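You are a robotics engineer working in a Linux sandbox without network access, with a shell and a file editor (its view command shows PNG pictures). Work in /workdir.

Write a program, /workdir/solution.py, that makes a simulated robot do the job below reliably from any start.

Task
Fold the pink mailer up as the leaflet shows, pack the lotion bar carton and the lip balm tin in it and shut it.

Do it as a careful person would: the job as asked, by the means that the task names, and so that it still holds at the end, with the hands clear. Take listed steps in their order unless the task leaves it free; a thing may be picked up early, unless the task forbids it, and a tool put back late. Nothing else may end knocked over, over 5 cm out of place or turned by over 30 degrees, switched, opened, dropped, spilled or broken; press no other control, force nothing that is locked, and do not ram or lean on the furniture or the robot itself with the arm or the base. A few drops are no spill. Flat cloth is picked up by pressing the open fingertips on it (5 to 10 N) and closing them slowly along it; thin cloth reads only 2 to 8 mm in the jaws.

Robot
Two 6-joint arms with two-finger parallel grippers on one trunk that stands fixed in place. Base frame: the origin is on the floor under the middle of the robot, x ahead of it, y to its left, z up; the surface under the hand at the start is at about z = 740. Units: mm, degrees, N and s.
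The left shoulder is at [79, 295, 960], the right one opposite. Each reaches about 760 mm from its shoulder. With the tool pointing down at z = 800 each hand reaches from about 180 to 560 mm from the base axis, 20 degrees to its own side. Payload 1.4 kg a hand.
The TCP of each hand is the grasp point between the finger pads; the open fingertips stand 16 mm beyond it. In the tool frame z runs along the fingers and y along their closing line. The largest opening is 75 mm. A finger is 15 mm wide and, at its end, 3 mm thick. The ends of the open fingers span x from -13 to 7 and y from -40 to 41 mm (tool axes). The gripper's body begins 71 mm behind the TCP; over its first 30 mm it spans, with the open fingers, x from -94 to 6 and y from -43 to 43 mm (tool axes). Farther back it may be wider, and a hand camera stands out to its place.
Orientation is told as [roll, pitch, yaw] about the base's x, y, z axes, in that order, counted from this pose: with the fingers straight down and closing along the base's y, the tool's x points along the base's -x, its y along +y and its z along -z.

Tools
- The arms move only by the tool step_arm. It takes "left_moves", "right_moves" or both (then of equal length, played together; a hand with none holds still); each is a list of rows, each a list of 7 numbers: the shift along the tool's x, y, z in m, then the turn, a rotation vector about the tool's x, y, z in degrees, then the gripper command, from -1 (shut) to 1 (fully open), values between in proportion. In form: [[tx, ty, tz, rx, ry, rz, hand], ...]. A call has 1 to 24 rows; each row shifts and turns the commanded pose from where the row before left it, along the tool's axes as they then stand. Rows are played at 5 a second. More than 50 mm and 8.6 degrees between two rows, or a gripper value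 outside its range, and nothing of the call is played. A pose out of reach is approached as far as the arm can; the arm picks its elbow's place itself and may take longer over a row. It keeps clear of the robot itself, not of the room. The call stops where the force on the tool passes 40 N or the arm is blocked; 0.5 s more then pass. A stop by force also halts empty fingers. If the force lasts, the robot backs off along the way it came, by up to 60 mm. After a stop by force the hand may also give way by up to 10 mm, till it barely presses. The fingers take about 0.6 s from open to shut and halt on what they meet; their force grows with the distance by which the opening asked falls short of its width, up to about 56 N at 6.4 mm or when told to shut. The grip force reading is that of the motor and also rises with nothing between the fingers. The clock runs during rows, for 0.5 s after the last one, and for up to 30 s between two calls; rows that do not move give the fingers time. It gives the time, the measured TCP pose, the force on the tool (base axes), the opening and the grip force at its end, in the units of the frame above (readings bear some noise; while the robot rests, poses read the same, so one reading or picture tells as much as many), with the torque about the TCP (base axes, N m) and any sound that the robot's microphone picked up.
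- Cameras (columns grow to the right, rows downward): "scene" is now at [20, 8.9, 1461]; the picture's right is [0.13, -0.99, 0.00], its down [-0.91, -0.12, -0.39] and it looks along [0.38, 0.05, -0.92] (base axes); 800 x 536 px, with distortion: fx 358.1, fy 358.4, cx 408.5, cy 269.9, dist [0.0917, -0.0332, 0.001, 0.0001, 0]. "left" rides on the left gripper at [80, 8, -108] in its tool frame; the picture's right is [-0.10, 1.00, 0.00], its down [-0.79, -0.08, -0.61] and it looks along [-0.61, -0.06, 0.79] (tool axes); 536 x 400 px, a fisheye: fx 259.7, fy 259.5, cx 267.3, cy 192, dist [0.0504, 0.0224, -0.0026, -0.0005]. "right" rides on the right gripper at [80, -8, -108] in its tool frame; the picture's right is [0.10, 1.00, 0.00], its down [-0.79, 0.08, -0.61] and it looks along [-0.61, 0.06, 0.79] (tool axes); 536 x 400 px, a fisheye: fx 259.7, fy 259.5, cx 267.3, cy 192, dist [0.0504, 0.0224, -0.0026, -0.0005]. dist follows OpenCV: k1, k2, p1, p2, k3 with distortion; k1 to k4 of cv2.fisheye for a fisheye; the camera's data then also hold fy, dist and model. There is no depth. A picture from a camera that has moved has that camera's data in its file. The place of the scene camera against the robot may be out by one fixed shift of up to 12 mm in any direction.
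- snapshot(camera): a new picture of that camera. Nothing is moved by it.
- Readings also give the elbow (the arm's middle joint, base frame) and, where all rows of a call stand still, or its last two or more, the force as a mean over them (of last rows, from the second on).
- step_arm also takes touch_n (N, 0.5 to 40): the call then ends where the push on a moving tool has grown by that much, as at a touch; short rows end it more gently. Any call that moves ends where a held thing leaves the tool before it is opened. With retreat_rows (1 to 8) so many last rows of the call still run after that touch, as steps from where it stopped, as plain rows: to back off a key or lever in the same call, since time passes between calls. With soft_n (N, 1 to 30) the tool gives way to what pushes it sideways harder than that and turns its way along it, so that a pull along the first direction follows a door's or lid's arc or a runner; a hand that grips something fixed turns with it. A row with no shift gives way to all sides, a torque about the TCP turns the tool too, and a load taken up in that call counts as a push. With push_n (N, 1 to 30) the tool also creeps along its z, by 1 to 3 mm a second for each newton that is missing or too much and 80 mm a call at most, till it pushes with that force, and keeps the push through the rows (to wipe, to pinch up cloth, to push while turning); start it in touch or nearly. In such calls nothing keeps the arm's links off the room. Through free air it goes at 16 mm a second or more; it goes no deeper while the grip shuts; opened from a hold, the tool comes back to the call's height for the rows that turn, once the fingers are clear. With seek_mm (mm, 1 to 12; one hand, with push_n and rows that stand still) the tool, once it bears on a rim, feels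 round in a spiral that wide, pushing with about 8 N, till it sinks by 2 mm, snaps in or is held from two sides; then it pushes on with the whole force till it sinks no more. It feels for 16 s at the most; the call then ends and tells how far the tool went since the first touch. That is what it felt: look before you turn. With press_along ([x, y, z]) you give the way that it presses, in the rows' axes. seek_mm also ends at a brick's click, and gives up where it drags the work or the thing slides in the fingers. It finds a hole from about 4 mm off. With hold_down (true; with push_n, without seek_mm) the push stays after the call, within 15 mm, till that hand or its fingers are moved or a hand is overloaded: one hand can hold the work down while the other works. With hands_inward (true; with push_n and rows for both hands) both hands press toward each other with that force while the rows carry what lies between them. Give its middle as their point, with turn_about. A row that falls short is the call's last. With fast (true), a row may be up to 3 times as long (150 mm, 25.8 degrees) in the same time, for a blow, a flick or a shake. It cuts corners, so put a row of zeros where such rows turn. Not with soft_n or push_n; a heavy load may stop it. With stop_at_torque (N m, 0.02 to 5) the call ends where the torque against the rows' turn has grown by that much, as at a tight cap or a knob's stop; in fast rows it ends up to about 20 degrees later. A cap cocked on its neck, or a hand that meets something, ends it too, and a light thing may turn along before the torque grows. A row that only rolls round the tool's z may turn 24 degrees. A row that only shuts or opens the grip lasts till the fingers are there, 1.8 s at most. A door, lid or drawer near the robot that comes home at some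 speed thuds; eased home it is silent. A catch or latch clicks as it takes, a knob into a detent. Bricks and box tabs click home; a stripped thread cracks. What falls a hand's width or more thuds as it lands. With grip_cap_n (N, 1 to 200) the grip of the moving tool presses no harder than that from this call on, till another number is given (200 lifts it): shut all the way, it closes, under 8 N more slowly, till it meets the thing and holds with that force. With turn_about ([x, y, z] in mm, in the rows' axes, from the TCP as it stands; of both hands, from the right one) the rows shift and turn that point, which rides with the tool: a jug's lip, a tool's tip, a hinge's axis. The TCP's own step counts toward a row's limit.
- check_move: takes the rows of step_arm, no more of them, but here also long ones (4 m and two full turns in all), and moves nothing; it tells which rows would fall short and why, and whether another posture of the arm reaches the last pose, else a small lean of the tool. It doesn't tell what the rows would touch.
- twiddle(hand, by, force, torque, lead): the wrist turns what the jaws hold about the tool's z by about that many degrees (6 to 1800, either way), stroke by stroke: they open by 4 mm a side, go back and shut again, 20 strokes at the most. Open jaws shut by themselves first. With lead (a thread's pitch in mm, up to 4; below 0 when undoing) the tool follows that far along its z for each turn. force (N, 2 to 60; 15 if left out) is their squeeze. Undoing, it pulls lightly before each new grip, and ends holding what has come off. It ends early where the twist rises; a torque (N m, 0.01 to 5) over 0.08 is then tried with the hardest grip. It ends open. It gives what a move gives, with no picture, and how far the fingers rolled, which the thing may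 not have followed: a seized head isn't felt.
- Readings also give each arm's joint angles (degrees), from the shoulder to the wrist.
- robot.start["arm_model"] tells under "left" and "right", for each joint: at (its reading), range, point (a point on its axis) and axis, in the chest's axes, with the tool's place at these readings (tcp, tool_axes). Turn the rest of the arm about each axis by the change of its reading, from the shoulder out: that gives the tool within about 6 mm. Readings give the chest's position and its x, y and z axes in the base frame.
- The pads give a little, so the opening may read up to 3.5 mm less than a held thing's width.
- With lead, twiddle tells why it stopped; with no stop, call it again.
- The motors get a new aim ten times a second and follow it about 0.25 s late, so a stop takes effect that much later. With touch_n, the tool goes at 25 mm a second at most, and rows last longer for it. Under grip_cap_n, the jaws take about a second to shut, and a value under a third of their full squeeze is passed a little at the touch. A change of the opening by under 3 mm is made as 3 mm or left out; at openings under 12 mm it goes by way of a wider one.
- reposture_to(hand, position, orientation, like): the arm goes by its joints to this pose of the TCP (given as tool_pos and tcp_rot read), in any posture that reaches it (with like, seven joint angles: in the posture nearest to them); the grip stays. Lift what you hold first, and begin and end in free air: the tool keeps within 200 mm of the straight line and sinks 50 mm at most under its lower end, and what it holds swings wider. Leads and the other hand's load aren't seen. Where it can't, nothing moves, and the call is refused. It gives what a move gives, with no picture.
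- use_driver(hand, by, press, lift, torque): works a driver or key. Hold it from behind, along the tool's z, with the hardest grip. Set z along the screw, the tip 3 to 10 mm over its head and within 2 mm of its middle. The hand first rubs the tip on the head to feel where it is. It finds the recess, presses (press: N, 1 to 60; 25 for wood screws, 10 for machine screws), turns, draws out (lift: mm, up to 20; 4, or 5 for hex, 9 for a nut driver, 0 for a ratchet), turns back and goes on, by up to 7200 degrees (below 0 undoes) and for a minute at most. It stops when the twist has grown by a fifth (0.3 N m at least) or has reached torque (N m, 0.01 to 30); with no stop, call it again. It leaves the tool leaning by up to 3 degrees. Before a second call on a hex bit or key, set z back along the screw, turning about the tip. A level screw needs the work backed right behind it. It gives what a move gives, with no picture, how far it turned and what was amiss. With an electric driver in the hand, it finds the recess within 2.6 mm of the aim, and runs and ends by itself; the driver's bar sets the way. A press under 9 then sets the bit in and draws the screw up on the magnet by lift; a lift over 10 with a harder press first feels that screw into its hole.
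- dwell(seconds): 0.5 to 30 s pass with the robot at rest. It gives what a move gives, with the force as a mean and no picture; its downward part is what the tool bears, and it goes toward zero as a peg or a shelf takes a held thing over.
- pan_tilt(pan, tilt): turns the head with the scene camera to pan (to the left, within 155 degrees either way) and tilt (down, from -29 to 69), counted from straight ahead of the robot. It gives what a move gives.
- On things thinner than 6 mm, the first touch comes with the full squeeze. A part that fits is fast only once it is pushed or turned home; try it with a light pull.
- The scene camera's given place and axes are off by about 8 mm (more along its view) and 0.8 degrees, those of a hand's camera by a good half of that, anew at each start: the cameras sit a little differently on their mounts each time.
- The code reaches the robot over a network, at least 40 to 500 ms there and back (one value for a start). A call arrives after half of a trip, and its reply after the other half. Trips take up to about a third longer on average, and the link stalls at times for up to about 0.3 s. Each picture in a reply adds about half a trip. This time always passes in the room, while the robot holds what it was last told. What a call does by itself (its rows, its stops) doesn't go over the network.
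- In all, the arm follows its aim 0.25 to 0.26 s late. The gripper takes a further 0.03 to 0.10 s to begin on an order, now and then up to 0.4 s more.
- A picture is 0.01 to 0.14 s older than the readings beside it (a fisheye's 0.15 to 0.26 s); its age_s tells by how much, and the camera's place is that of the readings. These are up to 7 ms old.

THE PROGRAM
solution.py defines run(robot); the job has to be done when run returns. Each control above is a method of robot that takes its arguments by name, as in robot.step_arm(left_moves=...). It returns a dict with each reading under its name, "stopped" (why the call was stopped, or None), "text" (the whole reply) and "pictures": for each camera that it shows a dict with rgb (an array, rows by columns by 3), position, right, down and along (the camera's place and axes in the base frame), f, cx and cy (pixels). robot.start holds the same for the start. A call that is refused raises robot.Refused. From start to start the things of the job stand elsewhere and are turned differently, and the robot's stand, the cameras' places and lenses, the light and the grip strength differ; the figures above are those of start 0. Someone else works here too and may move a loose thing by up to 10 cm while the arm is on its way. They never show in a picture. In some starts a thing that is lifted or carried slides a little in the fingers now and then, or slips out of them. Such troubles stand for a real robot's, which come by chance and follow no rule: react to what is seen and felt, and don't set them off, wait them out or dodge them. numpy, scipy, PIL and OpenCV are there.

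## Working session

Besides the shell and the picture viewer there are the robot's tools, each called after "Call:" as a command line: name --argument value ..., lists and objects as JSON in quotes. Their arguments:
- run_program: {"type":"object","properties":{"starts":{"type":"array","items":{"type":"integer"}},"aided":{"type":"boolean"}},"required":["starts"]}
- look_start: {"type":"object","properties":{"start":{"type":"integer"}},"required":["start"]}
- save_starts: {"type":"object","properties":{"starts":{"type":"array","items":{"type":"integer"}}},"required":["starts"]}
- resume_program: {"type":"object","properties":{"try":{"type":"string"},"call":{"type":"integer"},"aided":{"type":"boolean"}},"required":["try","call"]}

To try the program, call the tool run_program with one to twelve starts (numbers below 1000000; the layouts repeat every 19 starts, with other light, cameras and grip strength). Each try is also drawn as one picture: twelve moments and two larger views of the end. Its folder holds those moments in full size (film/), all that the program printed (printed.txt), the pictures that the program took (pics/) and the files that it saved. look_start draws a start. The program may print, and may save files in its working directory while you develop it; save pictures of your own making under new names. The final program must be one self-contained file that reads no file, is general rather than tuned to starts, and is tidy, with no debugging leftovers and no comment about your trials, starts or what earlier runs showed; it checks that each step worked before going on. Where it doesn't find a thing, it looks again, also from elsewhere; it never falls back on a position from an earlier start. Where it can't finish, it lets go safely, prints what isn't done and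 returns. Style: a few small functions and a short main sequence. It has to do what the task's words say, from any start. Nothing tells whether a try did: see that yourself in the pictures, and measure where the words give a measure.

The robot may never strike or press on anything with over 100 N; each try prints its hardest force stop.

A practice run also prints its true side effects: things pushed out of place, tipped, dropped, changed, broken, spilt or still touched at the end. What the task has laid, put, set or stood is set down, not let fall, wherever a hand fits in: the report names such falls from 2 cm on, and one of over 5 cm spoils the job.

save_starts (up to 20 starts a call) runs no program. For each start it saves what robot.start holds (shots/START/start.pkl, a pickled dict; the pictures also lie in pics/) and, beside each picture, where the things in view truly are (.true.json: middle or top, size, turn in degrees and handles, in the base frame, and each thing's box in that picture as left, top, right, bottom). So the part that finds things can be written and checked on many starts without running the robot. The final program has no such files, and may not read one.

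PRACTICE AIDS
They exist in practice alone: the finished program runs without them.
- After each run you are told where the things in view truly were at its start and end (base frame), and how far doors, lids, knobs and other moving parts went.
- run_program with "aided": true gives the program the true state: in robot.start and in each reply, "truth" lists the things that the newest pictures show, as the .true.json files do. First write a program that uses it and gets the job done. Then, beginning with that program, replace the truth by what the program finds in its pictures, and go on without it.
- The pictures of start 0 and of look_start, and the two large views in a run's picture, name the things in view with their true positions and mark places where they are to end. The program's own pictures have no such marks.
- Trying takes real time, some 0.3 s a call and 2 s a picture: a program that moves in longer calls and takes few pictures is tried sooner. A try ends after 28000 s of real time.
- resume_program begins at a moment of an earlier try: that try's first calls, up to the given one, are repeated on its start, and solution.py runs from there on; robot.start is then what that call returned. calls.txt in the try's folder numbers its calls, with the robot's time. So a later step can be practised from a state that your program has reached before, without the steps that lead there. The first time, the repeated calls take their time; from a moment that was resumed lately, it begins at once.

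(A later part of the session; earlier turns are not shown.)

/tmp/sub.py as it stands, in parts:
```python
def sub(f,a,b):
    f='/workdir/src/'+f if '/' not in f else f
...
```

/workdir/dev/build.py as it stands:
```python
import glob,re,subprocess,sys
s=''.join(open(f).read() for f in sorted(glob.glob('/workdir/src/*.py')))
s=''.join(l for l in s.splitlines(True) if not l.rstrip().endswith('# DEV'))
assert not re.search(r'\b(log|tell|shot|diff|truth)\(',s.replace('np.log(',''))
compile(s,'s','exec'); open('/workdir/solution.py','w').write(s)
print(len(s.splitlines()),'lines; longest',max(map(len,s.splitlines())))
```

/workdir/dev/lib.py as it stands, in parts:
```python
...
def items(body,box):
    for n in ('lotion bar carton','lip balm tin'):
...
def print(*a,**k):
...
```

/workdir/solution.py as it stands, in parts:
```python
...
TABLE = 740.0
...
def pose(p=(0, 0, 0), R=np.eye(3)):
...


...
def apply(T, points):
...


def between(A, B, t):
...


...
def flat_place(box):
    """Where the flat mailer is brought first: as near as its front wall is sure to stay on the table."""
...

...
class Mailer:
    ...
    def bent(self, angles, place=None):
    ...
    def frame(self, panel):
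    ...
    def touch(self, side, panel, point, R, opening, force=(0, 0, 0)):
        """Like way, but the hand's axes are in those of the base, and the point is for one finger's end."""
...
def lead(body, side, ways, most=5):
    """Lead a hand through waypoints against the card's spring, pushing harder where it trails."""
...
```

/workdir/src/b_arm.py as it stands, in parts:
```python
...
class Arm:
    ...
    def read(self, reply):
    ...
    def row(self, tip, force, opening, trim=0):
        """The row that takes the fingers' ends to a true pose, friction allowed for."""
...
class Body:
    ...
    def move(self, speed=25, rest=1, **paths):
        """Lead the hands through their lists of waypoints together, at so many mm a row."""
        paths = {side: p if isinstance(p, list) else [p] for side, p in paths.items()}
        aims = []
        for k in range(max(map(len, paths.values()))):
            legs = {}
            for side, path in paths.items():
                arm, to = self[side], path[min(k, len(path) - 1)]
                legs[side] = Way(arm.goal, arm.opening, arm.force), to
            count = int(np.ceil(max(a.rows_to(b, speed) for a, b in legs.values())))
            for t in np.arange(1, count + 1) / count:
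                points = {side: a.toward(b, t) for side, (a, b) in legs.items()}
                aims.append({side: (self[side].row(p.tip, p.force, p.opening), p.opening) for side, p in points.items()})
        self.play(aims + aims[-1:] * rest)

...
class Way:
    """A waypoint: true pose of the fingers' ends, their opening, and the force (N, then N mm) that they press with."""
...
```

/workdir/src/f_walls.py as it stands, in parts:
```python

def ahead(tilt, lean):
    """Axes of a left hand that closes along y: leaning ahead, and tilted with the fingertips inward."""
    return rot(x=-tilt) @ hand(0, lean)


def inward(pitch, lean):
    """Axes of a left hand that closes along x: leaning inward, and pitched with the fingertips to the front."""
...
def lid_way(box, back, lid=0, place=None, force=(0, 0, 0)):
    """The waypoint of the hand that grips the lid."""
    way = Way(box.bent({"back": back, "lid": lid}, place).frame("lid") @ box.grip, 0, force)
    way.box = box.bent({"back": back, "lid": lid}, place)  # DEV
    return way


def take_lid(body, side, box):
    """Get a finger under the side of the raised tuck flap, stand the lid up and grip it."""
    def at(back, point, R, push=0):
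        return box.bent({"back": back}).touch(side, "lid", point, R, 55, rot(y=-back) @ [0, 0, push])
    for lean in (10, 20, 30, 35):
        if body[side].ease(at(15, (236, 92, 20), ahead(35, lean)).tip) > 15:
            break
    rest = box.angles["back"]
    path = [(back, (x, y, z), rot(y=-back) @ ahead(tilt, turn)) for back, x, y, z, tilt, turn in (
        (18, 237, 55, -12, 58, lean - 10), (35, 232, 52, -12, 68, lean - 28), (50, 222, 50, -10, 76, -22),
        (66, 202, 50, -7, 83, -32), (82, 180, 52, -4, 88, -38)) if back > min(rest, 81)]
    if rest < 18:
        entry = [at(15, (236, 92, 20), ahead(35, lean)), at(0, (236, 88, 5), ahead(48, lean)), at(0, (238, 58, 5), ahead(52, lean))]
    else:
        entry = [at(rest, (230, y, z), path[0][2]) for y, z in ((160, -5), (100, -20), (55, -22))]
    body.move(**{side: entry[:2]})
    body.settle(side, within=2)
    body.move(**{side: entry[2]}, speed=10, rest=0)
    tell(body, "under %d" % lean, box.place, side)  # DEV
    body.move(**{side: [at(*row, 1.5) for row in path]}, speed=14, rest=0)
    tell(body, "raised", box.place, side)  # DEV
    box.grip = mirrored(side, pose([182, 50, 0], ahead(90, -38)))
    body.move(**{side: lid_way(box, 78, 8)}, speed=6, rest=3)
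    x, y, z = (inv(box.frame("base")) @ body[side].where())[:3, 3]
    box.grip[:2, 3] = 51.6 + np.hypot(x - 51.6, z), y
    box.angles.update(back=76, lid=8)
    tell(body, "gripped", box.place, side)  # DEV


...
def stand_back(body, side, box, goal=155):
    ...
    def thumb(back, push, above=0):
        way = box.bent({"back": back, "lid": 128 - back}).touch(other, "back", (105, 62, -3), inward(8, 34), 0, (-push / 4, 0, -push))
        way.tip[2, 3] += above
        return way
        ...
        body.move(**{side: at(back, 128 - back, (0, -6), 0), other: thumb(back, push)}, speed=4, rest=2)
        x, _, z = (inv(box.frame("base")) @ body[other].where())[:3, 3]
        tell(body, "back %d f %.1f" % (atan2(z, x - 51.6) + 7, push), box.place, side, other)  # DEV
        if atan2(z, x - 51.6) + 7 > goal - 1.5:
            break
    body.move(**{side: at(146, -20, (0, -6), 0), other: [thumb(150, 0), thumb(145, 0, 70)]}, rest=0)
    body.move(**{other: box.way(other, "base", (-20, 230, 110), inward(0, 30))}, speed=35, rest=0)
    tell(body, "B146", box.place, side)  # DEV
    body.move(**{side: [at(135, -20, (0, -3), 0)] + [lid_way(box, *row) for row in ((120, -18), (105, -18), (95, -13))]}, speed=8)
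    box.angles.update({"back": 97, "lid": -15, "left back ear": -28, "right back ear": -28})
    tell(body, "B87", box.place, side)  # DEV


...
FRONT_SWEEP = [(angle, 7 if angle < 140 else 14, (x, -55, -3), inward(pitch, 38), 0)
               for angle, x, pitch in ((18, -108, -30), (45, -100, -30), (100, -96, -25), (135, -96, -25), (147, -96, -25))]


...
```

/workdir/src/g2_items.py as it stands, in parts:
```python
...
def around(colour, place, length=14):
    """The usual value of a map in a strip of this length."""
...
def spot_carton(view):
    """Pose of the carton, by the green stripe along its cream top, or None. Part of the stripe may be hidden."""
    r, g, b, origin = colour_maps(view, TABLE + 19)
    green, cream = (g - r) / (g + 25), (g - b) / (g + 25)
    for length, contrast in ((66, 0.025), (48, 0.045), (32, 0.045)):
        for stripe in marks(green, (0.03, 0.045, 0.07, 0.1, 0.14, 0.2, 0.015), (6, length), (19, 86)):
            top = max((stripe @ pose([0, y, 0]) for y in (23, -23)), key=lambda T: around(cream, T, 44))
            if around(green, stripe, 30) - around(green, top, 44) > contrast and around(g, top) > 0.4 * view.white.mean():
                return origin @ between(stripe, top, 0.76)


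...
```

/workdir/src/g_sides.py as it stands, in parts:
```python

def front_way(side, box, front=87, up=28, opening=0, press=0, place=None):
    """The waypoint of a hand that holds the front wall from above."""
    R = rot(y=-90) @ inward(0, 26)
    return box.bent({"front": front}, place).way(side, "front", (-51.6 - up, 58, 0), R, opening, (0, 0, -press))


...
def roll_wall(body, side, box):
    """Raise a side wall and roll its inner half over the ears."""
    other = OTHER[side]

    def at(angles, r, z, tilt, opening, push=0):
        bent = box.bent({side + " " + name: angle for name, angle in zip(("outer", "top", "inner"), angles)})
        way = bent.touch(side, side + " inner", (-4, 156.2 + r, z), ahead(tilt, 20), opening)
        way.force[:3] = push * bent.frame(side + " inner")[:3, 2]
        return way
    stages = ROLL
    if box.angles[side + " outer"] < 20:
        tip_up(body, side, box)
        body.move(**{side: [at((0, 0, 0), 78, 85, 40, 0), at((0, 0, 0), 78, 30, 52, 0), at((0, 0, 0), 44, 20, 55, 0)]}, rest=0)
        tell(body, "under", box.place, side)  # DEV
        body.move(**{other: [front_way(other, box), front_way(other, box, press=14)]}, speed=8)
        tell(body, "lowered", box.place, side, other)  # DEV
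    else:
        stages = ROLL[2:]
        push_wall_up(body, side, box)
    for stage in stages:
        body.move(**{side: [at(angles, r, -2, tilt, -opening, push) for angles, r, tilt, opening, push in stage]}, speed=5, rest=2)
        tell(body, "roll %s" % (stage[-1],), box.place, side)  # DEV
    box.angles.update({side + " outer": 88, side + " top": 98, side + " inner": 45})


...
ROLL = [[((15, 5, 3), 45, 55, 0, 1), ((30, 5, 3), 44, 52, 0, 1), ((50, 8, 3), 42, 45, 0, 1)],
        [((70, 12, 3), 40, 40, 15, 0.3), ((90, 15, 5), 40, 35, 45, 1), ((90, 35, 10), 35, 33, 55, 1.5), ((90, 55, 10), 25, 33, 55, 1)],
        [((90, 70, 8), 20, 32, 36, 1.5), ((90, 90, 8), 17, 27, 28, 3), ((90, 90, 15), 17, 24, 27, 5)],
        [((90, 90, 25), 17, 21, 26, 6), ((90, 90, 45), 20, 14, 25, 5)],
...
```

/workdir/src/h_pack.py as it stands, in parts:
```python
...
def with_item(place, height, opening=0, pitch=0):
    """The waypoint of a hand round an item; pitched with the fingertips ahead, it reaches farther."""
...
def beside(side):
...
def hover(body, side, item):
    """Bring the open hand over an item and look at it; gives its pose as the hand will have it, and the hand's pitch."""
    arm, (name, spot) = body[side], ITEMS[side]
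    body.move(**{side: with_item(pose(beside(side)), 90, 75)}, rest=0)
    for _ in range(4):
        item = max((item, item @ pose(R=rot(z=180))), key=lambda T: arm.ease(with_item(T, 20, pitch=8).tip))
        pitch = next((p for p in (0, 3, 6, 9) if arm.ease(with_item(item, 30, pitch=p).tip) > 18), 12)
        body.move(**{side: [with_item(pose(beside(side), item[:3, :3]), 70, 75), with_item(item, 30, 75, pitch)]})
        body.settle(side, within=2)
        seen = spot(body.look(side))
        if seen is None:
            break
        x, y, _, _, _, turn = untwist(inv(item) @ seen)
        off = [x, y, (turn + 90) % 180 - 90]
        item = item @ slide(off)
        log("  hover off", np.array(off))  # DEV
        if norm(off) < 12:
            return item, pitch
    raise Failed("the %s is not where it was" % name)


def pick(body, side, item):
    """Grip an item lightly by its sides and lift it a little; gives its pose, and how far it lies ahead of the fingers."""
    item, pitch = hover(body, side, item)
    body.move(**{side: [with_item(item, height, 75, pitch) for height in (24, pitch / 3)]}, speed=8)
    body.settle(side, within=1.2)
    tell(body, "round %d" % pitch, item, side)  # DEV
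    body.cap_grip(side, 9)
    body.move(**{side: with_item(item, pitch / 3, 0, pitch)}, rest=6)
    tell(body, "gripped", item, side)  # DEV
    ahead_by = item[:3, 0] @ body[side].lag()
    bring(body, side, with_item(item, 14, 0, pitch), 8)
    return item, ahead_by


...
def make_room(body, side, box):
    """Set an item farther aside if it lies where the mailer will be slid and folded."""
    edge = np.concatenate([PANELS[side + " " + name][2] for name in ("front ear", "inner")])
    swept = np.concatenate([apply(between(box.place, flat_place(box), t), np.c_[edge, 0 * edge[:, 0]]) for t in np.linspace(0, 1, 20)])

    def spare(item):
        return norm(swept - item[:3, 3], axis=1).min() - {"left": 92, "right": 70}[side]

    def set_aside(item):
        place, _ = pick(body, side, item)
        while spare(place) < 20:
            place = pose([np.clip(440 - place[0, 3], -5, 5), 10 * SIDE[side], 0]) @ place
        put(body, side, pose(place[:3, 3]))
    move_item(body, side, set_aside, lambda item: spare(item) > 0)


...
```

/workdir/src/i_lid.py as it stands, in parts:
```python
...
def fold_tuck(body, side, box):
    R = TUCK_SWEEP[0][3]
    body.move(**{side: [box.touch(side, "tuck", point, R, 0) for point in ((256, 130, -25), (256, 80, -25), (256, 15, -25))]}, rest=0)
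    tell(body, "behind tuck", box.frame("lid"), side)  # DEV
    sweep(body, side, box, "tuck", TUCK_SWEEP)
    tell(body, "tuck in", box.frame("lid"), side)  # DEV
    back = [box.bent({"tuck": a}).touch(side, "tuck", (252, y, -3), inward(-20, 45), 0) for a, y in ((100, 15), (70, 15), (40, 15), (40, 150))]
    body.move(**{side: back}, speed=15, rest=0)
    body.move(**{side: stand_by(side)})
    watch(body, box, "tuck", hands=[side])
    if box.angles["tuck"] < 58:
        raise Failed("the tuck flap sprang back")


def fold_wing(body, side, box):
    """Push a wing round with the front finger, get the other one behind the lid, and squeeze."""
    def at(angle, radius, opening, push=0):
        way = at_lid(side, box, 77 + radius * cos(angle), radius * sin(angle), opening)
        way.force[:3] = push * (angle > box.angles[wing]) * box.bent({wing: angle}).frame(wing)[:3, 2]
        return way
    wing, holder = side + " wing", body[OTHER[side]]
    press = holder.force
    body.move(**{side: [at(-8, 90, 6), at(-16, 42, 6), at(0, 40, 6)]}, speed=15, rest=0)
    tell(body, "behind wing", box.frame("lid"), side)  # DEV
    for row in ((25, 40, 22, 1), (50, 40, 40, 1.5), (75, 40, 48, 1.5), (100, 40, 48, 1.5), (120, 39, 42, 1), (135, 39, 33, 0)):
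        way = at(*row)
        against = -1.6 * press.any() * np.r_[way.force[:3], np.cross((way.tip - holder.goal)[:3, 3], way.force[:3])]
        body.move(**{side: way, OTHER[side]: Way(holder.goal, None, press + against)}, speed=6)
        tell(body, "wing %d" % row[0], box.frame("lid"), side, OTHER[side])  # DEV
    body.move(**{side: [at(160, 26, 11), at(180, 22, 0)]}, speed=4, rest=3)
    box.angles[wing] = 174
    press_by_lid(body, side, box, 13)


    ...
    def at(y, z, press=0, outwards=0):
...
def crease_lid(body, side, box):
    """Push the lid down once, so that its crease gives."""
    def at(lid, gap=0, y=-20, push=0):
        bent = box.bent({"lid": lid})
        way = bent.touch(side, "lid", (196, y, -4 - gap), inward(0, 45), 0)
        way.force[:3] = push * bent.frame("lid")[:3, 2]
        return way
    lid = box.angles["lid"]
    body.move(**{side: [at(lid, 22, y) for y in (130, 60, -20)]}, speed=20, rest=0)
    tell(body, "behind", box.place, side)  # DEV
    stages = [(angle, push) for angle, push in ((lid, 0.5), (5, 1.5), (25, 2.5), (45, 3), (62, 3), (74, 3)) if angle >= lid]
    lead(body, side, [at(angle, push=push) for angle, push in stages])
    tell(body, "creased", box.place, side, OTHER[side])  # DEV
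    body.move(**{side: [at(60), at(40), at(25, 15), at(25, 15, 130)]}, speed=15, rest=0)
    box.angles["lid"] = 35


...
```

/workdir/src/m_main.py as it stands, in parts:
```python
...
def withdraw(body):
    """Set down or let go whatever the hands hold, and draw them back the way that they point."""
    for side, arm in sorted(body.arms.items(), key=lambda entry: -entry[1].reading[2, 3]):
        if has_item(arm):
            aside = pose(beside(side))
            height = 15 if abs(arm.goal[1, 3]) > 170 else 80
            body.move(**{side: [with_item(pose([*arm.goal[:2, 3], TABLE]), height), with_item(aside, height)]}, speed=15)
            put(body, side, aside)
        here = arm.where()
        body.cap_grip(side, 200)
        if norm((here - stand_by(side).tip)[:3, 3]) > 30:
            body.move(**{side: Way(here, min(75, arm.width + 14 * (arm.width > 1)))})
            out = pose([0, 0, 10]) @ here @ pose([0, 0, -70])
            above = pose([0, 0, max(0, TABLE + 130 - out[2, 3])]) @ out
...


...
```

```bash
cd /workdir; cat > /tmp/e4.py <<'EOF'
exec(open('/tmp/sub.py').read())
sub('b_arm.py','''aims.append({side: (self[side].row(p.tip, p.force, p.opening), p.opening) for side, p in points.items()})''',
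'''aims.append({side: (self[side].row(p.tip, p.force, p.opening), p.opening)
                             for side, p in points.items()})''')
sub('f_walls.py','''    way = Way(box.bent({"back": back, "lid": lid}, place).frame("lid") @ box.grip, 0, force)
    way.box = box.bent({"back": back, "lid": lid}, place)  # DEV
    return way
''','''    return Way(box.bent({"back": back, "lid": lid}, place).frame("lid") @ box.grip, 0, force)
''')
sub('f_walls.py','ahead(48, lean)), at(0, (238','ahead(48, lean)),\n                 at(0, (238')
sub('f_walls.py','''        way = box.bent({"back": back, "lid": 128 - back}).touch(other,''','''        bent = box.bent({"back": back, "lid": 128 - back})
        way = bent.touch(other,''')
sub('f_walls.py','''    body.move(**{side: [at(135, -20, (0, -3), 0)] + [lid_way(box, *row) for row in ((120, -18), (105, -18), (95, -13))]}, speed=8)''',
'''    upright = [lid_way(box, *row) for row in ((120, -18), (105, -18), (95, -13))]
    body.move(**{side: [at(135, -20, (0, -3), 0)] + upright}, speed=8)''')
sub('f_walls.py','(100, -96, -25), (135, -96, -25)','(100, -96, -25),\n                                       (135, -96, -25)')
sub('f_walls.py','\n\ndef ahead(','\n\n# ---------------------------------------------------------------- the front and back walls\n\ndef ahead(')
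sub('g_sides.py','\n\ndef front_way(','\n\n# ---------------------------------------------------------------- the ears and side walls\n\ndef front_way(')
sub('g2_items.py','''            if around(green, stripe, 30) - around(green, top, 44) > contrast and around(g, top) > 0.4 * view.white.mean():''',
'''            bright = around(g, top) > 0.4 * view.white.mean()
            if bright and around(green, stripe, 30) - around(green, top, 44) > contrast:''')
sub('g_sides.py','''        body.move(**{side: [at((0, 0, 0), 78, 85, 40, 0), at((0, 0, 0), 78, 30, 52, 0), at((0, 0, 0), 44, 20, 55, 0)]}, rest=0)''',
'''        under = [at((0, 0, 0), *row, 0) for row in ((78, 85, 40), (78, 30, 52), (44, 20, 55))]
        body.move(**{side: under}, rest=0)''')
sub('g_sides.py','''        body.move(**{side: [at(angles, r, -2, tilt, -opening, push) for angles, r, tilt, opening, push in stage]}, speed=5, rest=2)''',
'''        path = [at(angles, r, -2, tilt, -opening, push) for angles, r, tilt, opening, push in stage]
        body.move(**{side: path}, speed=5, rest=2)''')
sub('g_sides.py','40, 35, 45, 1), ((90, 35, 10)','40, 35, 45, 1),\n         ((90, 35, 10)')
sub('h_pack.py',"Bring the open hand over an item and look at it; gives its pose as the hand will have it, and the hand's pitch.","Bring the open hand over an item and look at it; gives its pose and the hand's pitch.")
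sub('h_pack.py',"Grip an item lightly by its sides and lift it a little; gives its pose, and how far it lies ahead of the fingers.","Grip an item lightly and lift it a little; gives its pose, and how far it lies ahead of the fingers.")
sub('h_pack.py','''    swept = np.concatenate([apply(between(box.place, flat_place(box), t), np.c_[edge, 0 * edge[:, 0]]) for t in np.linspace(0, 1, 20)])''',
'''    places = [between(box.place, flat_place(box), t) for t in np.linspace(0, 1, 20)]
    swept = np.concatenate([apply(place, np.c_[edge, np.zeros(len(edge))]) for place in places])''')
sub('i_lid.py','''[box.touch(side, "tuck", point, R, 0) for point in ((256, 130, -25), (256, 80, -25), (256, 15, -25))]''','''[box.touch(side, "tuck", (256, y, -25), R, 0) for y in (130, 80, 15)]''')
sub('i_lid.py','inward(-20, 45), 0) for a, y in','inward(-20, 45), 0)\n            for a, y in')
sub('i_lid.py','(75, 40, 48, 1.5), (100, 40','(75, 40, 48, 1.5),\n                (100, 40')
sub('i_lid.py','''    stages = [(angle, push) for angle, push in ((lid, 0.5), (5, 1.5), (25, 2.5), (45, 3), (62, 3), (74, 3)) if angle >= lid]
    lead(body, side, [at(angle, push=push) for angle, push in stages])''','''    stages = (lid, 0.5), (5, 1.5), (25, 2.5), (45, 3), (62, 3), (74, 3)
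    lead(body, side, [at(angle, push=push) for angle, push in stages if angle >= lid])''')
sub('m_main.py','''            aside = pose(beside(side))
''','''            below, aside = pose([*arm.goal[:2, 3], TABLE]), pose(beside(side))
''')
sub('m_main.py','with_item(pose([*arm.goal[:2, 3], TABLE]), height)','with_item(below, height)')
EOF
python3 /tmp/e4.py; python3 dev/build.py; python3 - <<'EOF'
import ast,re
s=open('/workdir/solution.py').read(); t=ast.parse(s)
for n in ast.walk(t):
    if isinstance(n,ast.FunctionDef):
        if len(re.findall(r'\b'+n.name+r'\b',s))<2 and not n.name.startswith('__'): print('unused fn',n.name)
        loads={x.id for x in ast.walk(n) if isinstance(x,ast.Name) and isinstance(x.ctx,ast.Load)}
        st={x.id for x in ast.walk(n) if isinstance(x,ast.Name) and isinstance(x.ctx,ast.Store)}|{a.arg for a in n.args.args}
        u=st-loads-{'_','self'}
        if u: print(n.name,u)
import importlib.util
sp=importlib.util.spec_from_file_location('s','/workdir/solution.py'); m=importlib.util.module_from_spec(sp); sp.loader.exec_module(m); print('ok')
EOF
grep -n "open(\|pickle\|DEV" solution.py; cp solution.py /tmp/solution_093.py
```

```text
1708 lines; longest 120
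unused fn run
ok
```

Call:
run_program --starts '[92,93,94,95,96,97,98,99,100,101,102,103]'

```text
start 92: the program ran to its end; ended at 890 s after 495 calls; force stops 0; side effects: none; picture: runs/093_start92/film.png
truly, at the start (base frame, mm): pink mailer middle [345.0, -4.0, 741.0], turned -87.0 degrees; lotion bar carton middle [459.0, 332.0, 749.0], turned -81.0 degrees; pink mailer inside top [349.0, -4.0, 743.0], turned -87.0 degrees; lip balm tin middle [450.0, -263.0, 748.0], turned -105.0 degrees; pink mailer right front ear middle [270.0, -116.0, 741.0], turned to -0.0 degrees (shut 90.0, open 0.0); pink mailer front wall middle [263.0, -9.0, 741.0], turned to 0.0 degrees (shut 90.0, open 0.0); pink mailer right outer wall middle [351.0, -123.0, 741.0], turned to -0.0 degrees (shut 90.0, open 0.0); pink mailer right wall top middle [353.0, -157.0, 741.0], turned to -0.0 degrees (shut 90.0, open 0.0); pink mailer right inner wall middle [355.0, -190.0, 741.0], turned to -0.0 degrees (shut 90.0, open 0.0); pink mailer right back ear middle [431.0, -107.0, 741.0], turned to 0.0 degrees (shut 90.0, open 0.0); pink mailer left front ear middle [259.0, 99.0, 741.0], turned to -0.0 degrees (shut 90.0, open 0.0); pink mailer back wall middle [427.0, 0.0, 741.0], turned to -0.0 degrees (shut 90.0, open 0.0); pink mailer left outer wall middle [339.0, 114.0, 741.0], turned to -0.0 degrees (shut 90.0, open 0.0); pink mailer left wall top middle [337.0, 148.0, 741.0], turned to -0.0 degrees (shut 90.0, open 0.0); pink mailer left back ear middle [420.0, 107.0, 741.0], turned to 0.0 degrees (shut 90.0, open 0.0); pink mailer right lid wing middle [512.0, -95.0, 741.0], turned to 0.0 degrees (shut 90.0, open 0.0)
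truly, at the end (base frame, mm): pink mailer left wall top middle [433.0, 79.0, 802.0], turned to 91.1 degrees (shut 90.0, open 0.0); pink mailer right wall top middle [423.0, -91.0, 803.0], turned to 90.3 degrees (shut 90.0, open 0.0); pink mailer left outer wall middle [433.0, 82.0, 772.0], turned to 89.5 degrees (shut 90.0, open 0.0); pink mailer left inner wall middle [432.0, 75.0, 773.0], turned to 88.2 degrees (shut 90.0, open 0.0); pink mailer right outer wall middle [423.0, -94.0, 772.0], turned to 89.5 degrees (shut 90.0, open 0.0); pink mailer right inner wall middle [423.0, -87.0, 773.0], turned to 89.1 degrees (shut 90.0, open 0.0); pink mailer lid middle [428.0, -6.0, 800.0], turned to 91.5 degrees (shut 90.0, open 0.0); pink mailer front wall middle [376.0, -3.0, 772.0], turned to 89.3 degrees (shut 90.0, open 0.0); pink mailer back wall middle [479.0, -9.0, 772.0], turned to 91.1 degrees (shut 90.0, open 0.0); mailer leaflet middle [786.0, 122.0, 873.0], turned -92.0 degrees
truly, parts that move: pink mailer right front ear turns from 90 (shut) to 0 (open) degrees: -0 at the start, -23.9 to 172 on the way, 89.4 at the end; pink mailer front wall turns from 90 (shut) to 0 (open) degrees: 0 at the start, 0 to 147.3 on the way, 89.3 at the end; pink mailer right outer wall turns from 90 (shut) to 0 (open) degrees: -0 at the start, -0 to 90.4 on the way, 89.5 at the end; pink mailer right wall top turns from 90 (shut) to 0 (open) degrees: -0 at the start, -0 to 99.5 on the way, 90.3 at the end; pink mailer right inner wall turns from 90 (shut) to 0 (open) degrees: -0 at the start, -0 to 105.4 on the way, 89.1 at the end; pink mailer right back ear turns from 90 (shut) to 0 (open) degrees: 0 at the start, -48.1 to 172 on the way, 89.5 at the end; pink mailer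 left front ear turns from 90 (shut) to 0 (open) degrees: -0 at the start, -23.9 to 171.7 on the way, 89.4 at the end; pink mailer back wall turns from 90 (shut) to 0 (open) degrees: -0 at the start, -0 to 153.4 on the way, 91.1 at the end
Done: stand the front and back walls up
Done: fold the ears in
Done: roll and lock the side walls
Done: pack the carton and the tin
Done: shut the lid

start 93: the program ran to its end; ended at 1026 s after 494 calls; force stops 0; side effects: none; picture: runs/093_start93/film.png
truly, at the start (base frame, mm): pink mailer middle [380.0, -68.0, 741.0], turned -82.0 degrees; lotion bar carton middle [500.0, 229.0, 749.0], turned -60.0 degrees; pink mailer inside top [384.0, -68.0, 743.0], turned -82.0 degrees; lip balm tin middle [487.0, -373.0, 748.0], turned -109.0 degrees; pink mailer right inner wall middle [405.0, -252.0, 741.0], turned to -0.0 degrees (shut 90.0, open 0.0); pink mailer right front ear middle [314.0, -186.0, 741.0], turned to -0.0 degrees (shut 90.0, open 0.0); pink mailer right wall top middle [400.0, -220.0, 741.0], turned to -0.0 degrees (shut 90.0, open 0.0); pink mailer left inner wall middle [355.0, 116.0, 741.0], turned to -0.0 degrees (shut 90.0, open 0.0); pink mailer right outer wall middle [396.0, -186.0, 741.0], turned to -0.0 degrees (shut 90.0, open 0.0); pink mailer left wall top middle [359.0, 83.0, 741.0], turned to -0.0 degrees (shut 90.0, open 0.0)
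truly, at the end (base frame, mm): pink mailer left wall top middle [391.0, 80.0, 802.0], turned to 92.0 degrees (shut 90.0, open 0.0); pink mailer right wall top middle [380.0, -90.0, 802.0], turned to 90.5 degrees (shut 90.0, open 0.0); pink mailer left outer wall middle [391.0, 84.0, 772.0], turned to 89.6 degrees (shut 90.0, open 0.0); pink mailer left inner wall middle [390.0, 77.0, 773.0], turned to 87.3 degrees (shut 90.0, open 0.0); pink mailer right outer wall middle [380.0, -93.0, 772.0], turned to 89.5 degrees (shut 90.0, open 0.0); pink mailer right inner wall middle [380.0, -86.0, 773.0], turned to 88.8 degrees (shut 90.0, open 0.0); pink mailer lid middle [386.0, -5.0, 800.0], turned to 91.4 degrees (shut 90.0, open 0.0); pink mailer front wall middle [333.0, -1.0, 772.0], turned to 89.2 degrees (shut 90.0, open 0.0); pink mailer tuck flap middle [336.0, -2.0, 771.0], turned to 88.2 degrees (shut 90.0, open 0.0); pink mailer back wall middle [436.0, -8.0, 772.0], turned to 91.2 degrees (shut 90.0, open 0.0); mailer leaflet middle [761.0, -69.0, 873.0], turned -88.0 degrees
truly, parts that move: pink mailer right inner wall turns from 90 (shut) to 0 (open) degrees: -0 at the start, -0 to 104.5 on the way, 88.8 at the end; pink mailer right front ear turns from 90 (shut) to 0 (open) degrees: -0 at the start, -24.2 to 172 on the way, 89.4 at the end; pink mailer right wall top turns from 90 (shut) to 0 (open) degrees: -0 at the start, -0 to 98.8 on the way, 90.5 at the end; pink mailer left inner wall turns from 90 (shut) to 0 (open) degrees: -0 at the start, -0 to 108.9 on the way, 87.3 at the end; pink mailer right outer wall turns from 90 (shut) to 0 (open) degrees: -0 at the start, -0 to 90.4 on the way, 89.5 at the end; pink mailer left wall top turns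 from 90 (shut) to 0 (open) degrees: -0 at the start, -0.6 to 98.3 on the way, 92 at the end; pink mailer left outer wall turns from 90 (shut) to 0 (open) degrees: -0 at the start, -0 to 90.5 on the way, 89.6 at the end; pink mailer left front ear turns from 90 (shut) to 0 (open) degrees: -0 at the start, -24.2 to 172 on the way, 90 at the end
Done: stand the front and back walls up
Done: fold the ears in
Done: roll and lock the side walls
Done: pack the carton and the tin
Done: shut the lid

start 94: the program ran to its end; ended at 820 s after 465 calls; force stops 0; side effects: none; picture: runs/093_start94/film.png
truly, at the start (base frame, mm): pink mailer middle [342.0, 69.0, 741.0], turned -100.0 degrees; lotion bar carton middle [443.0, 364.0, 749.0], turned -81.0 degrees; pink mailer inside top [346.0, 68.0, 743.0], turned -100.0 degrees; lip balm tin middle [447.0, -297.0, 748.0], turned -79.0 degrees; pink mailer right inner wall middle [311.0, -114.0, 741.0], turned to -0.0 degrees (shut 90.0, open 0.0); pink mailer right wall top middle [316.0, -82.0, 741.0], turned to -0.0 degrees (shut 90.0, open 0.0); pink mailer right outer wall middle [322.0, -49.0, 741.0], turned to -0.0 degrees (shut 90.0, open 0.0); pink mailer right front ear middle [244.0, -24.0, 741.0], turned to -0.0 degrees (shut 90.0, open 0.0); pink mailer right back ear middle [403.0, -51.0, 741.0], turned to 0.0 degrees (shut 90.0, open 0.0); pink mailer right lid wing middle [485.0, -56.0, 741.0], turned to 0.0 degrees (shut 90.0, open 0.0); pink mailer front wall middle [261.0, 82.0, 741.0], turned to 0.0 degrees (shut 90.0, open 0.0); pink mailer back wall middle [423.0, 55.0, 741.0], turned to -0.0 degrees (shut 90.0, open 0.0); pink mailer lid middle [502.0, 42.0, 741.0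], turned to -0.0 degrees (shut 90.0, open 0.0); pink mailer left front ear middle [280.0, 188.0, 741.0], turned to -0.0 degrees (shut 90.0, open 0.0); pink mailer left outer wall middle [362.0, 186.0, 741.0], turned to -0.0 degrees (shut 90.0, open 0.0); pink mailer left back ear middle [439.0, 161.0, 741.0], turned to 0.0 degrees (shut 90.0, open 0.0)
truly, at the end (base frame, mm): pink mailer left wall top middle [402.0, 87.0, 802.0], turned to 94.8 degrees (shut 90.0, open 0.0); pink mailer right wall top middle [388.0, -83.0, 802.0], turned to 90.7 degrees (shut 90.0, open 0.0); pink mailer left outer wall middle [402.0, 90.0, 772.0], turned to 89.6 degrees (shut 90.0, open 0.0); pink mailer right outer wall middle [388.0, -86.0, 772.0], turned to 89.5 degrees (shut 90.0, open 0.0); pink mailer left inner wall middle [401.0, 83.0, 772.0], turned to 84.5 degrees (shut 90.0, open 0.0); pink mailer left lid wing middle [402.0, 75.0, 778.0], turned to 98.9 degrees (shut 90.0, open 0.0); pink mailer right inner wall middle [388.0, -79.0, 773.0], turned to 88.6 degrees (shut 90.0, open 0.0); pink mailer lid middle [395.0, 2.0, 800.0], turned to 91.4 degrees (shut 90.0, open 0.0); pink mailer front wall middle [343.0, 6.0, 772.0], turned to 89.2 degrees (shut 90.0, open 0.0); pink mailer back wall middle [445.0, -2.0, 772.0], turned to 91.2 degrees (shut 90.0, open 0.0); mailer leaflet middle [729.0, 52.0, 873.0], turned -85.0 degrees
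truly, parts that move: pink mailer right inner wall turns from 90 (shut) to 0 (open) degrees: -0 at the start, -0 to 109.2 on the way, 88.6 at the end; pink mailer right wall top turns from 90 (shut) to 0 (open) degrees: -0 at the start, -0.5 to 98.9 on the way, 90.7 at the end; pink mailer right outer wall turns from 90 (shut) to 0 (open) degrees: -0 at the start, -0 to 90.4 on the way, 89.5 at the end; pink mailer right front ear turns from 90 (shut) to 0 (open) degrees: -0 at the start, -21.3 to 171.6 on the way, 89.4 at the end; pink mailer right back ear turns from 90 (shut) to 0 (open) degrees: 0 at the start, -42.9 to 172 on the way, 89.5 at the end; pink mailer right lid wing turns from 90 (shut) to 0 (open) degrees: 0 at the start, 0 to 172 on the way, 103.3 at the end; pink mailer front wall turns from 90 (shut) to 0 (open) degrees: 0 at the start, 0 to 146.3 on the way, 89.2 at the end; pink mailer back wall turns from 90 (shut) to 0 (open) degrees: -0 at the start, -0 to 152.6 on the way, 91.2 at the end
Done: stand the front and back walls up
Done: fold the ears in
Done: roll and lock the side walls
Done: pack the carton and the tin
Done: shut the lid

start 95: the program ran to its end; ended at 911 s after 539 calls; force stops 0; side effects: none; picture: runs/093_start95/film.png
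truly, at the start (base frame, mm): pink mailer middle [286.0, 73.0, 741.0], turned -77.0 degrees; lotion bar carton middle [354.0, 320.0, 749.0], turned -67.0 degrees; pink mailer inside top [290.0, 74.0, 743.0], turned -77.0 degrees; lip balm tin middle [362.0, -288.0, 748.0], turned -95.0 degrees; pink mailer right wall top middle [321.0, -76.0, 741.0], turned to -0.0 degrees (shut 90.0, open 0.0); pink mailer right inner wall middle [328.0, -108.0, 741.0], turned to -0.0 degrees (shut 90.0, open 0.0); pink mailer right outer wall middle [313.0, -43.0, 741.0], turned to -0.0 degrees (shut 90.0, open 0.0); pink mailer right front ear middle [232.0, -50.0, 741.0], turned to -0.0 degrees (shut 90.0, open 0.0); pink mailer right back ear middle [389.0, -14.0, 741.0], turned to 0.0 degrees (shut 90.0, open 0.0); pink mailer right lid wing middle [467.0, 13.0, 741.0], turned to 0.0 degrees (shut 90.0, open 0.0); pink mailer front wall middle [206.0, 54.0, 741.0], turned to 0.0 degrees (shut 90.0, open 0.0); pink mailer back wall middle [366.0, 91.0, 741.0], turned to -0.0 degrees (shut 90.0, open 0.0); pink mailer left back ear middle [340.0, 196.0, 741.0], turned to 0.0 degrees (shut 90.0, open 0.0); pink mailer left wall top middle [251.0, 222.0, 741.0], turned to -0.0 degrees (shut 90.0, open 0.0); pink mailer left outer wall middle [259.0, 189.0, 741.0], turned to -0.0 degrees (shut 90.0, open 0.0); pink mailer left inner wall middle [244.0, 254.0, 741.0], turned to -0.0 degrees (shut 90.0, open 0.0)
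truly, at the end (base frame, mm): pink mailer left wall top middle [424.0, 102.0, 802.0], turned to 91.0 degrees (shut 90.0, open 0.0); pink mailer right wall top middle [410.0, -68.0, 803.0], turned to 90.3 degrees (shut 90.0, open 0.0); pink mailer left outer wall middle [424.0, 105.0, 772.0], turned to 89.6 degrees (shut 90.0, open 0.0); pink mailer right outer wall middle [410.0, -72.0, 772.0], turned to 89.5 degrees (shut 90.0, open 0.0); pink mailer left inner wall middle [424.0, 98.0, 773.0], turned to 88.3 degrees (shut 90.0, open 0.0); pink mailer right inner wall middle [411.0, -65.0, 773.0], turned to 89.0 degrees (shut 90.0, open 0.0); pink mailer lid middle [417.0, 17.0, 800.0], turned to 91.4 degrees (shut 90.0, open 0.0); pink mailer front wall middle [365.0, 21.0, 772.0], turned to 89.2 degrees (shut 90.0, open 0.0); pink mailer back wall middle [468.0, 12.0, 772.0], turned to 91.2 degrees (shut 90.0, open 0.0); mailer leaflet middle [691.0, 115.0, 873.0], turned -81.0 degrees
truly, parts that move: pink mailer right wall top turns from 90 (shut) to 0 (open) degrees: -0 at the start, -0 to 98.7 on the way, 90.3 at the end; pink mailer right inner wall turns from 90 (shut) to 0 (open) degrees: -0 at the start, -0 to 105.5 on the way, 89 at the end; pink mailer right outer wall turns from 90 (shut) to 0 (open) degrees: -0 at the start, -0 to 90.4 on the way, 89.5 at the end; pink mailer right front ear turns from 90 (shut) to 0 (open) degrees: -0 at the start, -21 to 172 on the way, 89.4 at the end; pink mailer right back ear turns from 90 (shut) to 0 (open) degrees: 0 at the start, -50.6 to 172 on the way, 89.5 at the end; pink mailer right lid wing turns from 90 (shut) to 0 (open) degrees: 0 at the start, 0 to 172 on the way, 103.3 at the end; pink mailer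 front wall turns from 90 (shut) to 0 (open) degrees: 0 at the start, 0 to 146.3 on the way, 89.2 at the end; pink mailer back wall turns from 90 (shut) to 0 (open) degrees: -0 at the start, -0 to 155.2 on the way, 91.2 at the end
Done: stand the front and back walls up
Done: fold the ears in
Done: roll and lock the side walls
Done: pack the carton and the tin
Trouble: the tuck flap sprang back
Done: shut the lid

start 96: the program ran to its end; ended at 809 s after 485 calls; force stops 0; side effects: none; picture: runs/093_start96/film.png
truly, at the start (base frame, mm): pink mailer middle [363.0, -16.0, 741.0], turned -82.0 degrees; lotion bar carton middle [462.0, 233.0, 749.0], turned -62.0 degrees; pink mailer inside top [367.0, -15.0, 743.0], turned -82.0 degrees; lip balm tin middle [494.0, -371.0, 748.0], turned -109.0 degrees; pink mailer right wall top middle [386.0, -167.0, 741.0], turned to -0.0 degrees (shut 90.0, open 0.0); pink mailer right outer wall middle [381.0, -133.0, 741.0], turned to -0.0 degrees (shut 90.0, open 0.0); pink mailer right inner wall middle [391.0, -199.0, 741.0], turned to -0.0 degrees (shut 90.0, open 0.0); pink mailer right front ear middle [299.0, -134.0, 741.0], turned to -0.0 degrees (shut 90.0, open 0.0); pink mailer right back ear middle [459.0, -110.0, 741.0], turned to 0.0 degrees (shut 90.0, open 0.0); pink mailer front wall middle [282.0, -28.0, 741.0], turned to 0.0 degrees (shut 90.0, open 0.0); pink mailer back wall middle [444.0, -3.0, 741.0], turned to -0.0 degrees (shut 90.0, open 0.0); pink mailer right lid wing middle [538.0, -90.0, 741.0], turned to 0.0 degrees (shut 90.0, open 0.0); pink mailer lid middle [524.0, 8.0, 741.0], turned to -0.0 degrees (shut 90.0, open 0.0); pink mailer left front ear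 middle [268.0, 79.0, 741.0], turned to -0.0 degrees (shut 90.0, open 0.0); pink mailer left outer wall middle [346.0, 102.0, 741.0], turned to -0.0 degrees (shut 90.0, open 0.0); pink mailer left back ear middle [427.0, 103.0, 741.0], turned to 0.0 degrees (shut 90.0, open 0.0)
truly, at the end (base frame, mm): pink mailer left wall top middle [408.0, 86.0, 802.0], turned to 93.9 degrees (shut 90.0, open 0.0); pink mailer right wall top middle [401.0, -84.0, 802.0], turned to 90.7 degrees (shut 90.0, open 0.0); pink mailer left outer wall middle [408.0, 89.0, 772.0], turned to 89.6 degrees (shut 90.0, open 0.0); pink mailer right outer wall middle [401.0, -88.0, 772.0], turned to 89.5 degrees (shut 90.0, open 0.0); pink mailer left inner wall middle [407.0, 82.0, 772.0], turned to 85.4 degrees (shut 90.0, open 0.0); pink mailer left lid wing middle [408.0, 74.0, 778.0], turned to 98.8 degrees (shut 90.0, open 0.0); pink mailer right inner wall middle [401.0, -80.0, 773.0], turned to 88.6 degrees (shut 90.0, open 0.0); pink mailer right lid wing middle [403.0, -71.0, 779.0], turned to 103.3 degrees (shut 90.0, open 0.0); pink mailer lid middle [405.0, 1.0, 800.0], turned to 91.4 degrees (shut 90.0, open 0.0); pink mailer front wall middle [352.0, 3.0, 772.0], turned to 89.2 degrees (shut 90.0, open 0.0); pink mailer back wall middle [455.0, -1.0, 772.0], turned to 91.2 degrees (shut 90.0, open 0.0); mailer leaflet middle [785.0, -75.0, 873.0], turned -84.0 degrees
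truly, parts that move: pink mailer right wall top turns from 90 (shut) to 0 (open) degrees: -0 at the start, -0 to 98.7 on the way, 90.7 at the end; pink mailer right outer wall turns from 90 (shut) to 0 (open) degrees: -0 at the start, -0 to 90.4 on the way, 89.5 at the end; pink mailer right inner wall turns from 90 (shut) to 0 (open) degrees: -0 at the start, -0 to 106.1 on the way, 88.6 at the end; pink mailer right front ear turns from 90 (shut) to 0 (open) degrees: -0 at the start, -21.9 to 169.6 on the way, 89.4 at the end; pink mailer right back ear turns from 90 (shut) to 0 (open) degrees: 0 at the start, -41.4 to 172 on the way, 89.5 at the end; pink mailer front wall turns from 90 (shut) to 0 (open) degrees: 0 at the start, 0 to 146.6 on the way, 89.2 at the end; pink mailer back wall turns from 90 (shut) to 0 (open) degrees: -0 at the start, -0 to 152 on the way, 91.2 at the end; pink mailer right lid wing turns from 90 (shut) to 0 (open) degrees: 0 at the start, 0 to 172 on the way, 103.3 at the end
Done: stand the front and back walls up
Done: fold the ears in
Done: roll and lock the side walls
Done: pack the carton and the tin
Done: shut the lid

start 97: the program ran to its end; ended at 1052 s after 519 calls; force stops 0; side effects: none; picture: runs/093_start97/film.png
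truly, at the start (base frame, mm): pink mailer middle [314.0, 91.0, 741.0], turned -97.0 degrees; lotion bar carton middle [415.0, 339.0, 749.0], turned -85.0 degrees; pink mailer inside top [318.0, 90.0, 743.0], turned -97.0 degrees; lip balm tin middle [442.0, -291.0, 748.0], turned -63.0 degrees; pink mailer left inner wall middle [336.0, 275.0, 741.0], turned to -0.0 degrees (shut 90.0, open 0.0); pink mailer left wall top middle [332.0, 243.0, 741.0], turned to -0.0 degrees (shut 90.0, open 0.0); pink mailer left front ear middle [247.0, 207.0, 741.0], turned to -0.0 degrees (shut 90.0, open 0.0); pink mailer left outer wall middle [328.0, 209.0, 741.0], turned to -0.0 degrees (shut 90.0, open 0.0); pink mailer right inner wall middle [292.0, -94.0, 741.0], turned to -0.0 degrees (shut 90.0, open 0.0)
truly, at the end (base frame, mm): pink mailer right wall top middle [388.0, -85.0, 803.0], turned to 90.1 degrees (shut 90.0, open 0.0); pink mailer left wall top middle [405.0, 84.0, 802.0], turned to 90.9 degrees (shut 90.0, open 0.0); pink mailer right outer wall middle [388.0, -89.0, 772.0], turned to 89.5 degrees (shut 90.0, open 0.0); pink mailer right inner wall middle [388.0, -82.0, 773.0], turned to 89.3 degrees (shut 90.0, open 0.0); pink mailer left outer wall middle [406.0, 87.0, 772.0], turned to 89.6 degrees (shut 90.0, open 0.0); pink mailer left inner wall middle [405.0, 80.0, 773.0], turned to 88.4 degrees (shut 90.0, open 0.0); pink mailer lid middle [397.0, -1.0, 800.0], turned to 91.4 degrees (shut 90.0, open 0.0); pink mailer back wall middle [447.0, -6.0, 772.0], turned to 91.2 degrees (shut 90.0, open 0.0); pink mailer front wall middle [345.0, 5.0, 772.0], turned to 89.2 degrees (shut 90.0, open 0.0); mailer leaflet middle [751.0, 27.0, 873.0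], turned -85.0 degrees
truly, parts that move: pink mailer left inner wall turns from 90 (shut) to 0 (open) degrees: -0 at the start, -0 to 109 on the way, 88.4 at the end; pink mailer left wall top turns from 90 (shut) to 0 (open) degrees: -0 at the start, -0 to 98.6 on the way, 90.9 at the end; pink mailer left front ear turns from 90 (shut) to 0 (open) degrees: -0 at the start, -19.7 to 172 on the way, 89.4 at the end; pink mailer left outer wall turns from 90 (shut) to 0 (open) degrees: -0 at the start, -0 to 90.5 on the way, 89.6 at the end; pink mailer right inner wall turns from 90 (shut) to 0 (open) degrees: -0 at the start, -0 to 104.6 on the way, 89.3 at the end; pink mailer left back ear turns from 90 (shut) to 0 (open) degrees: 0 at the start, -61.6 to 172 on the way, 89.4 at the end; pink mailer left lid wing turns from 90 (shut) to 0 (open) degrees: 0 at the start, -0.3 to 172 on the way, 100 at the end; pink mailer front wall turns from 90 (shut) to 0 (open) degrees: 0 at the start, 0 to 145.8 on the way, 89.2 at the end
Done: stand the front and back walls up
Done: fold the ears in
Done: roll and lock the side walls
Trouble: the lip balm tin is not where it was
Done: pack the carton and the tin
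Done: shut the lid

start 98: the program ran to its end; ended at 837 s after 473 calls; force stops 0; side effects: none; picture: runs/093_start98/film.png
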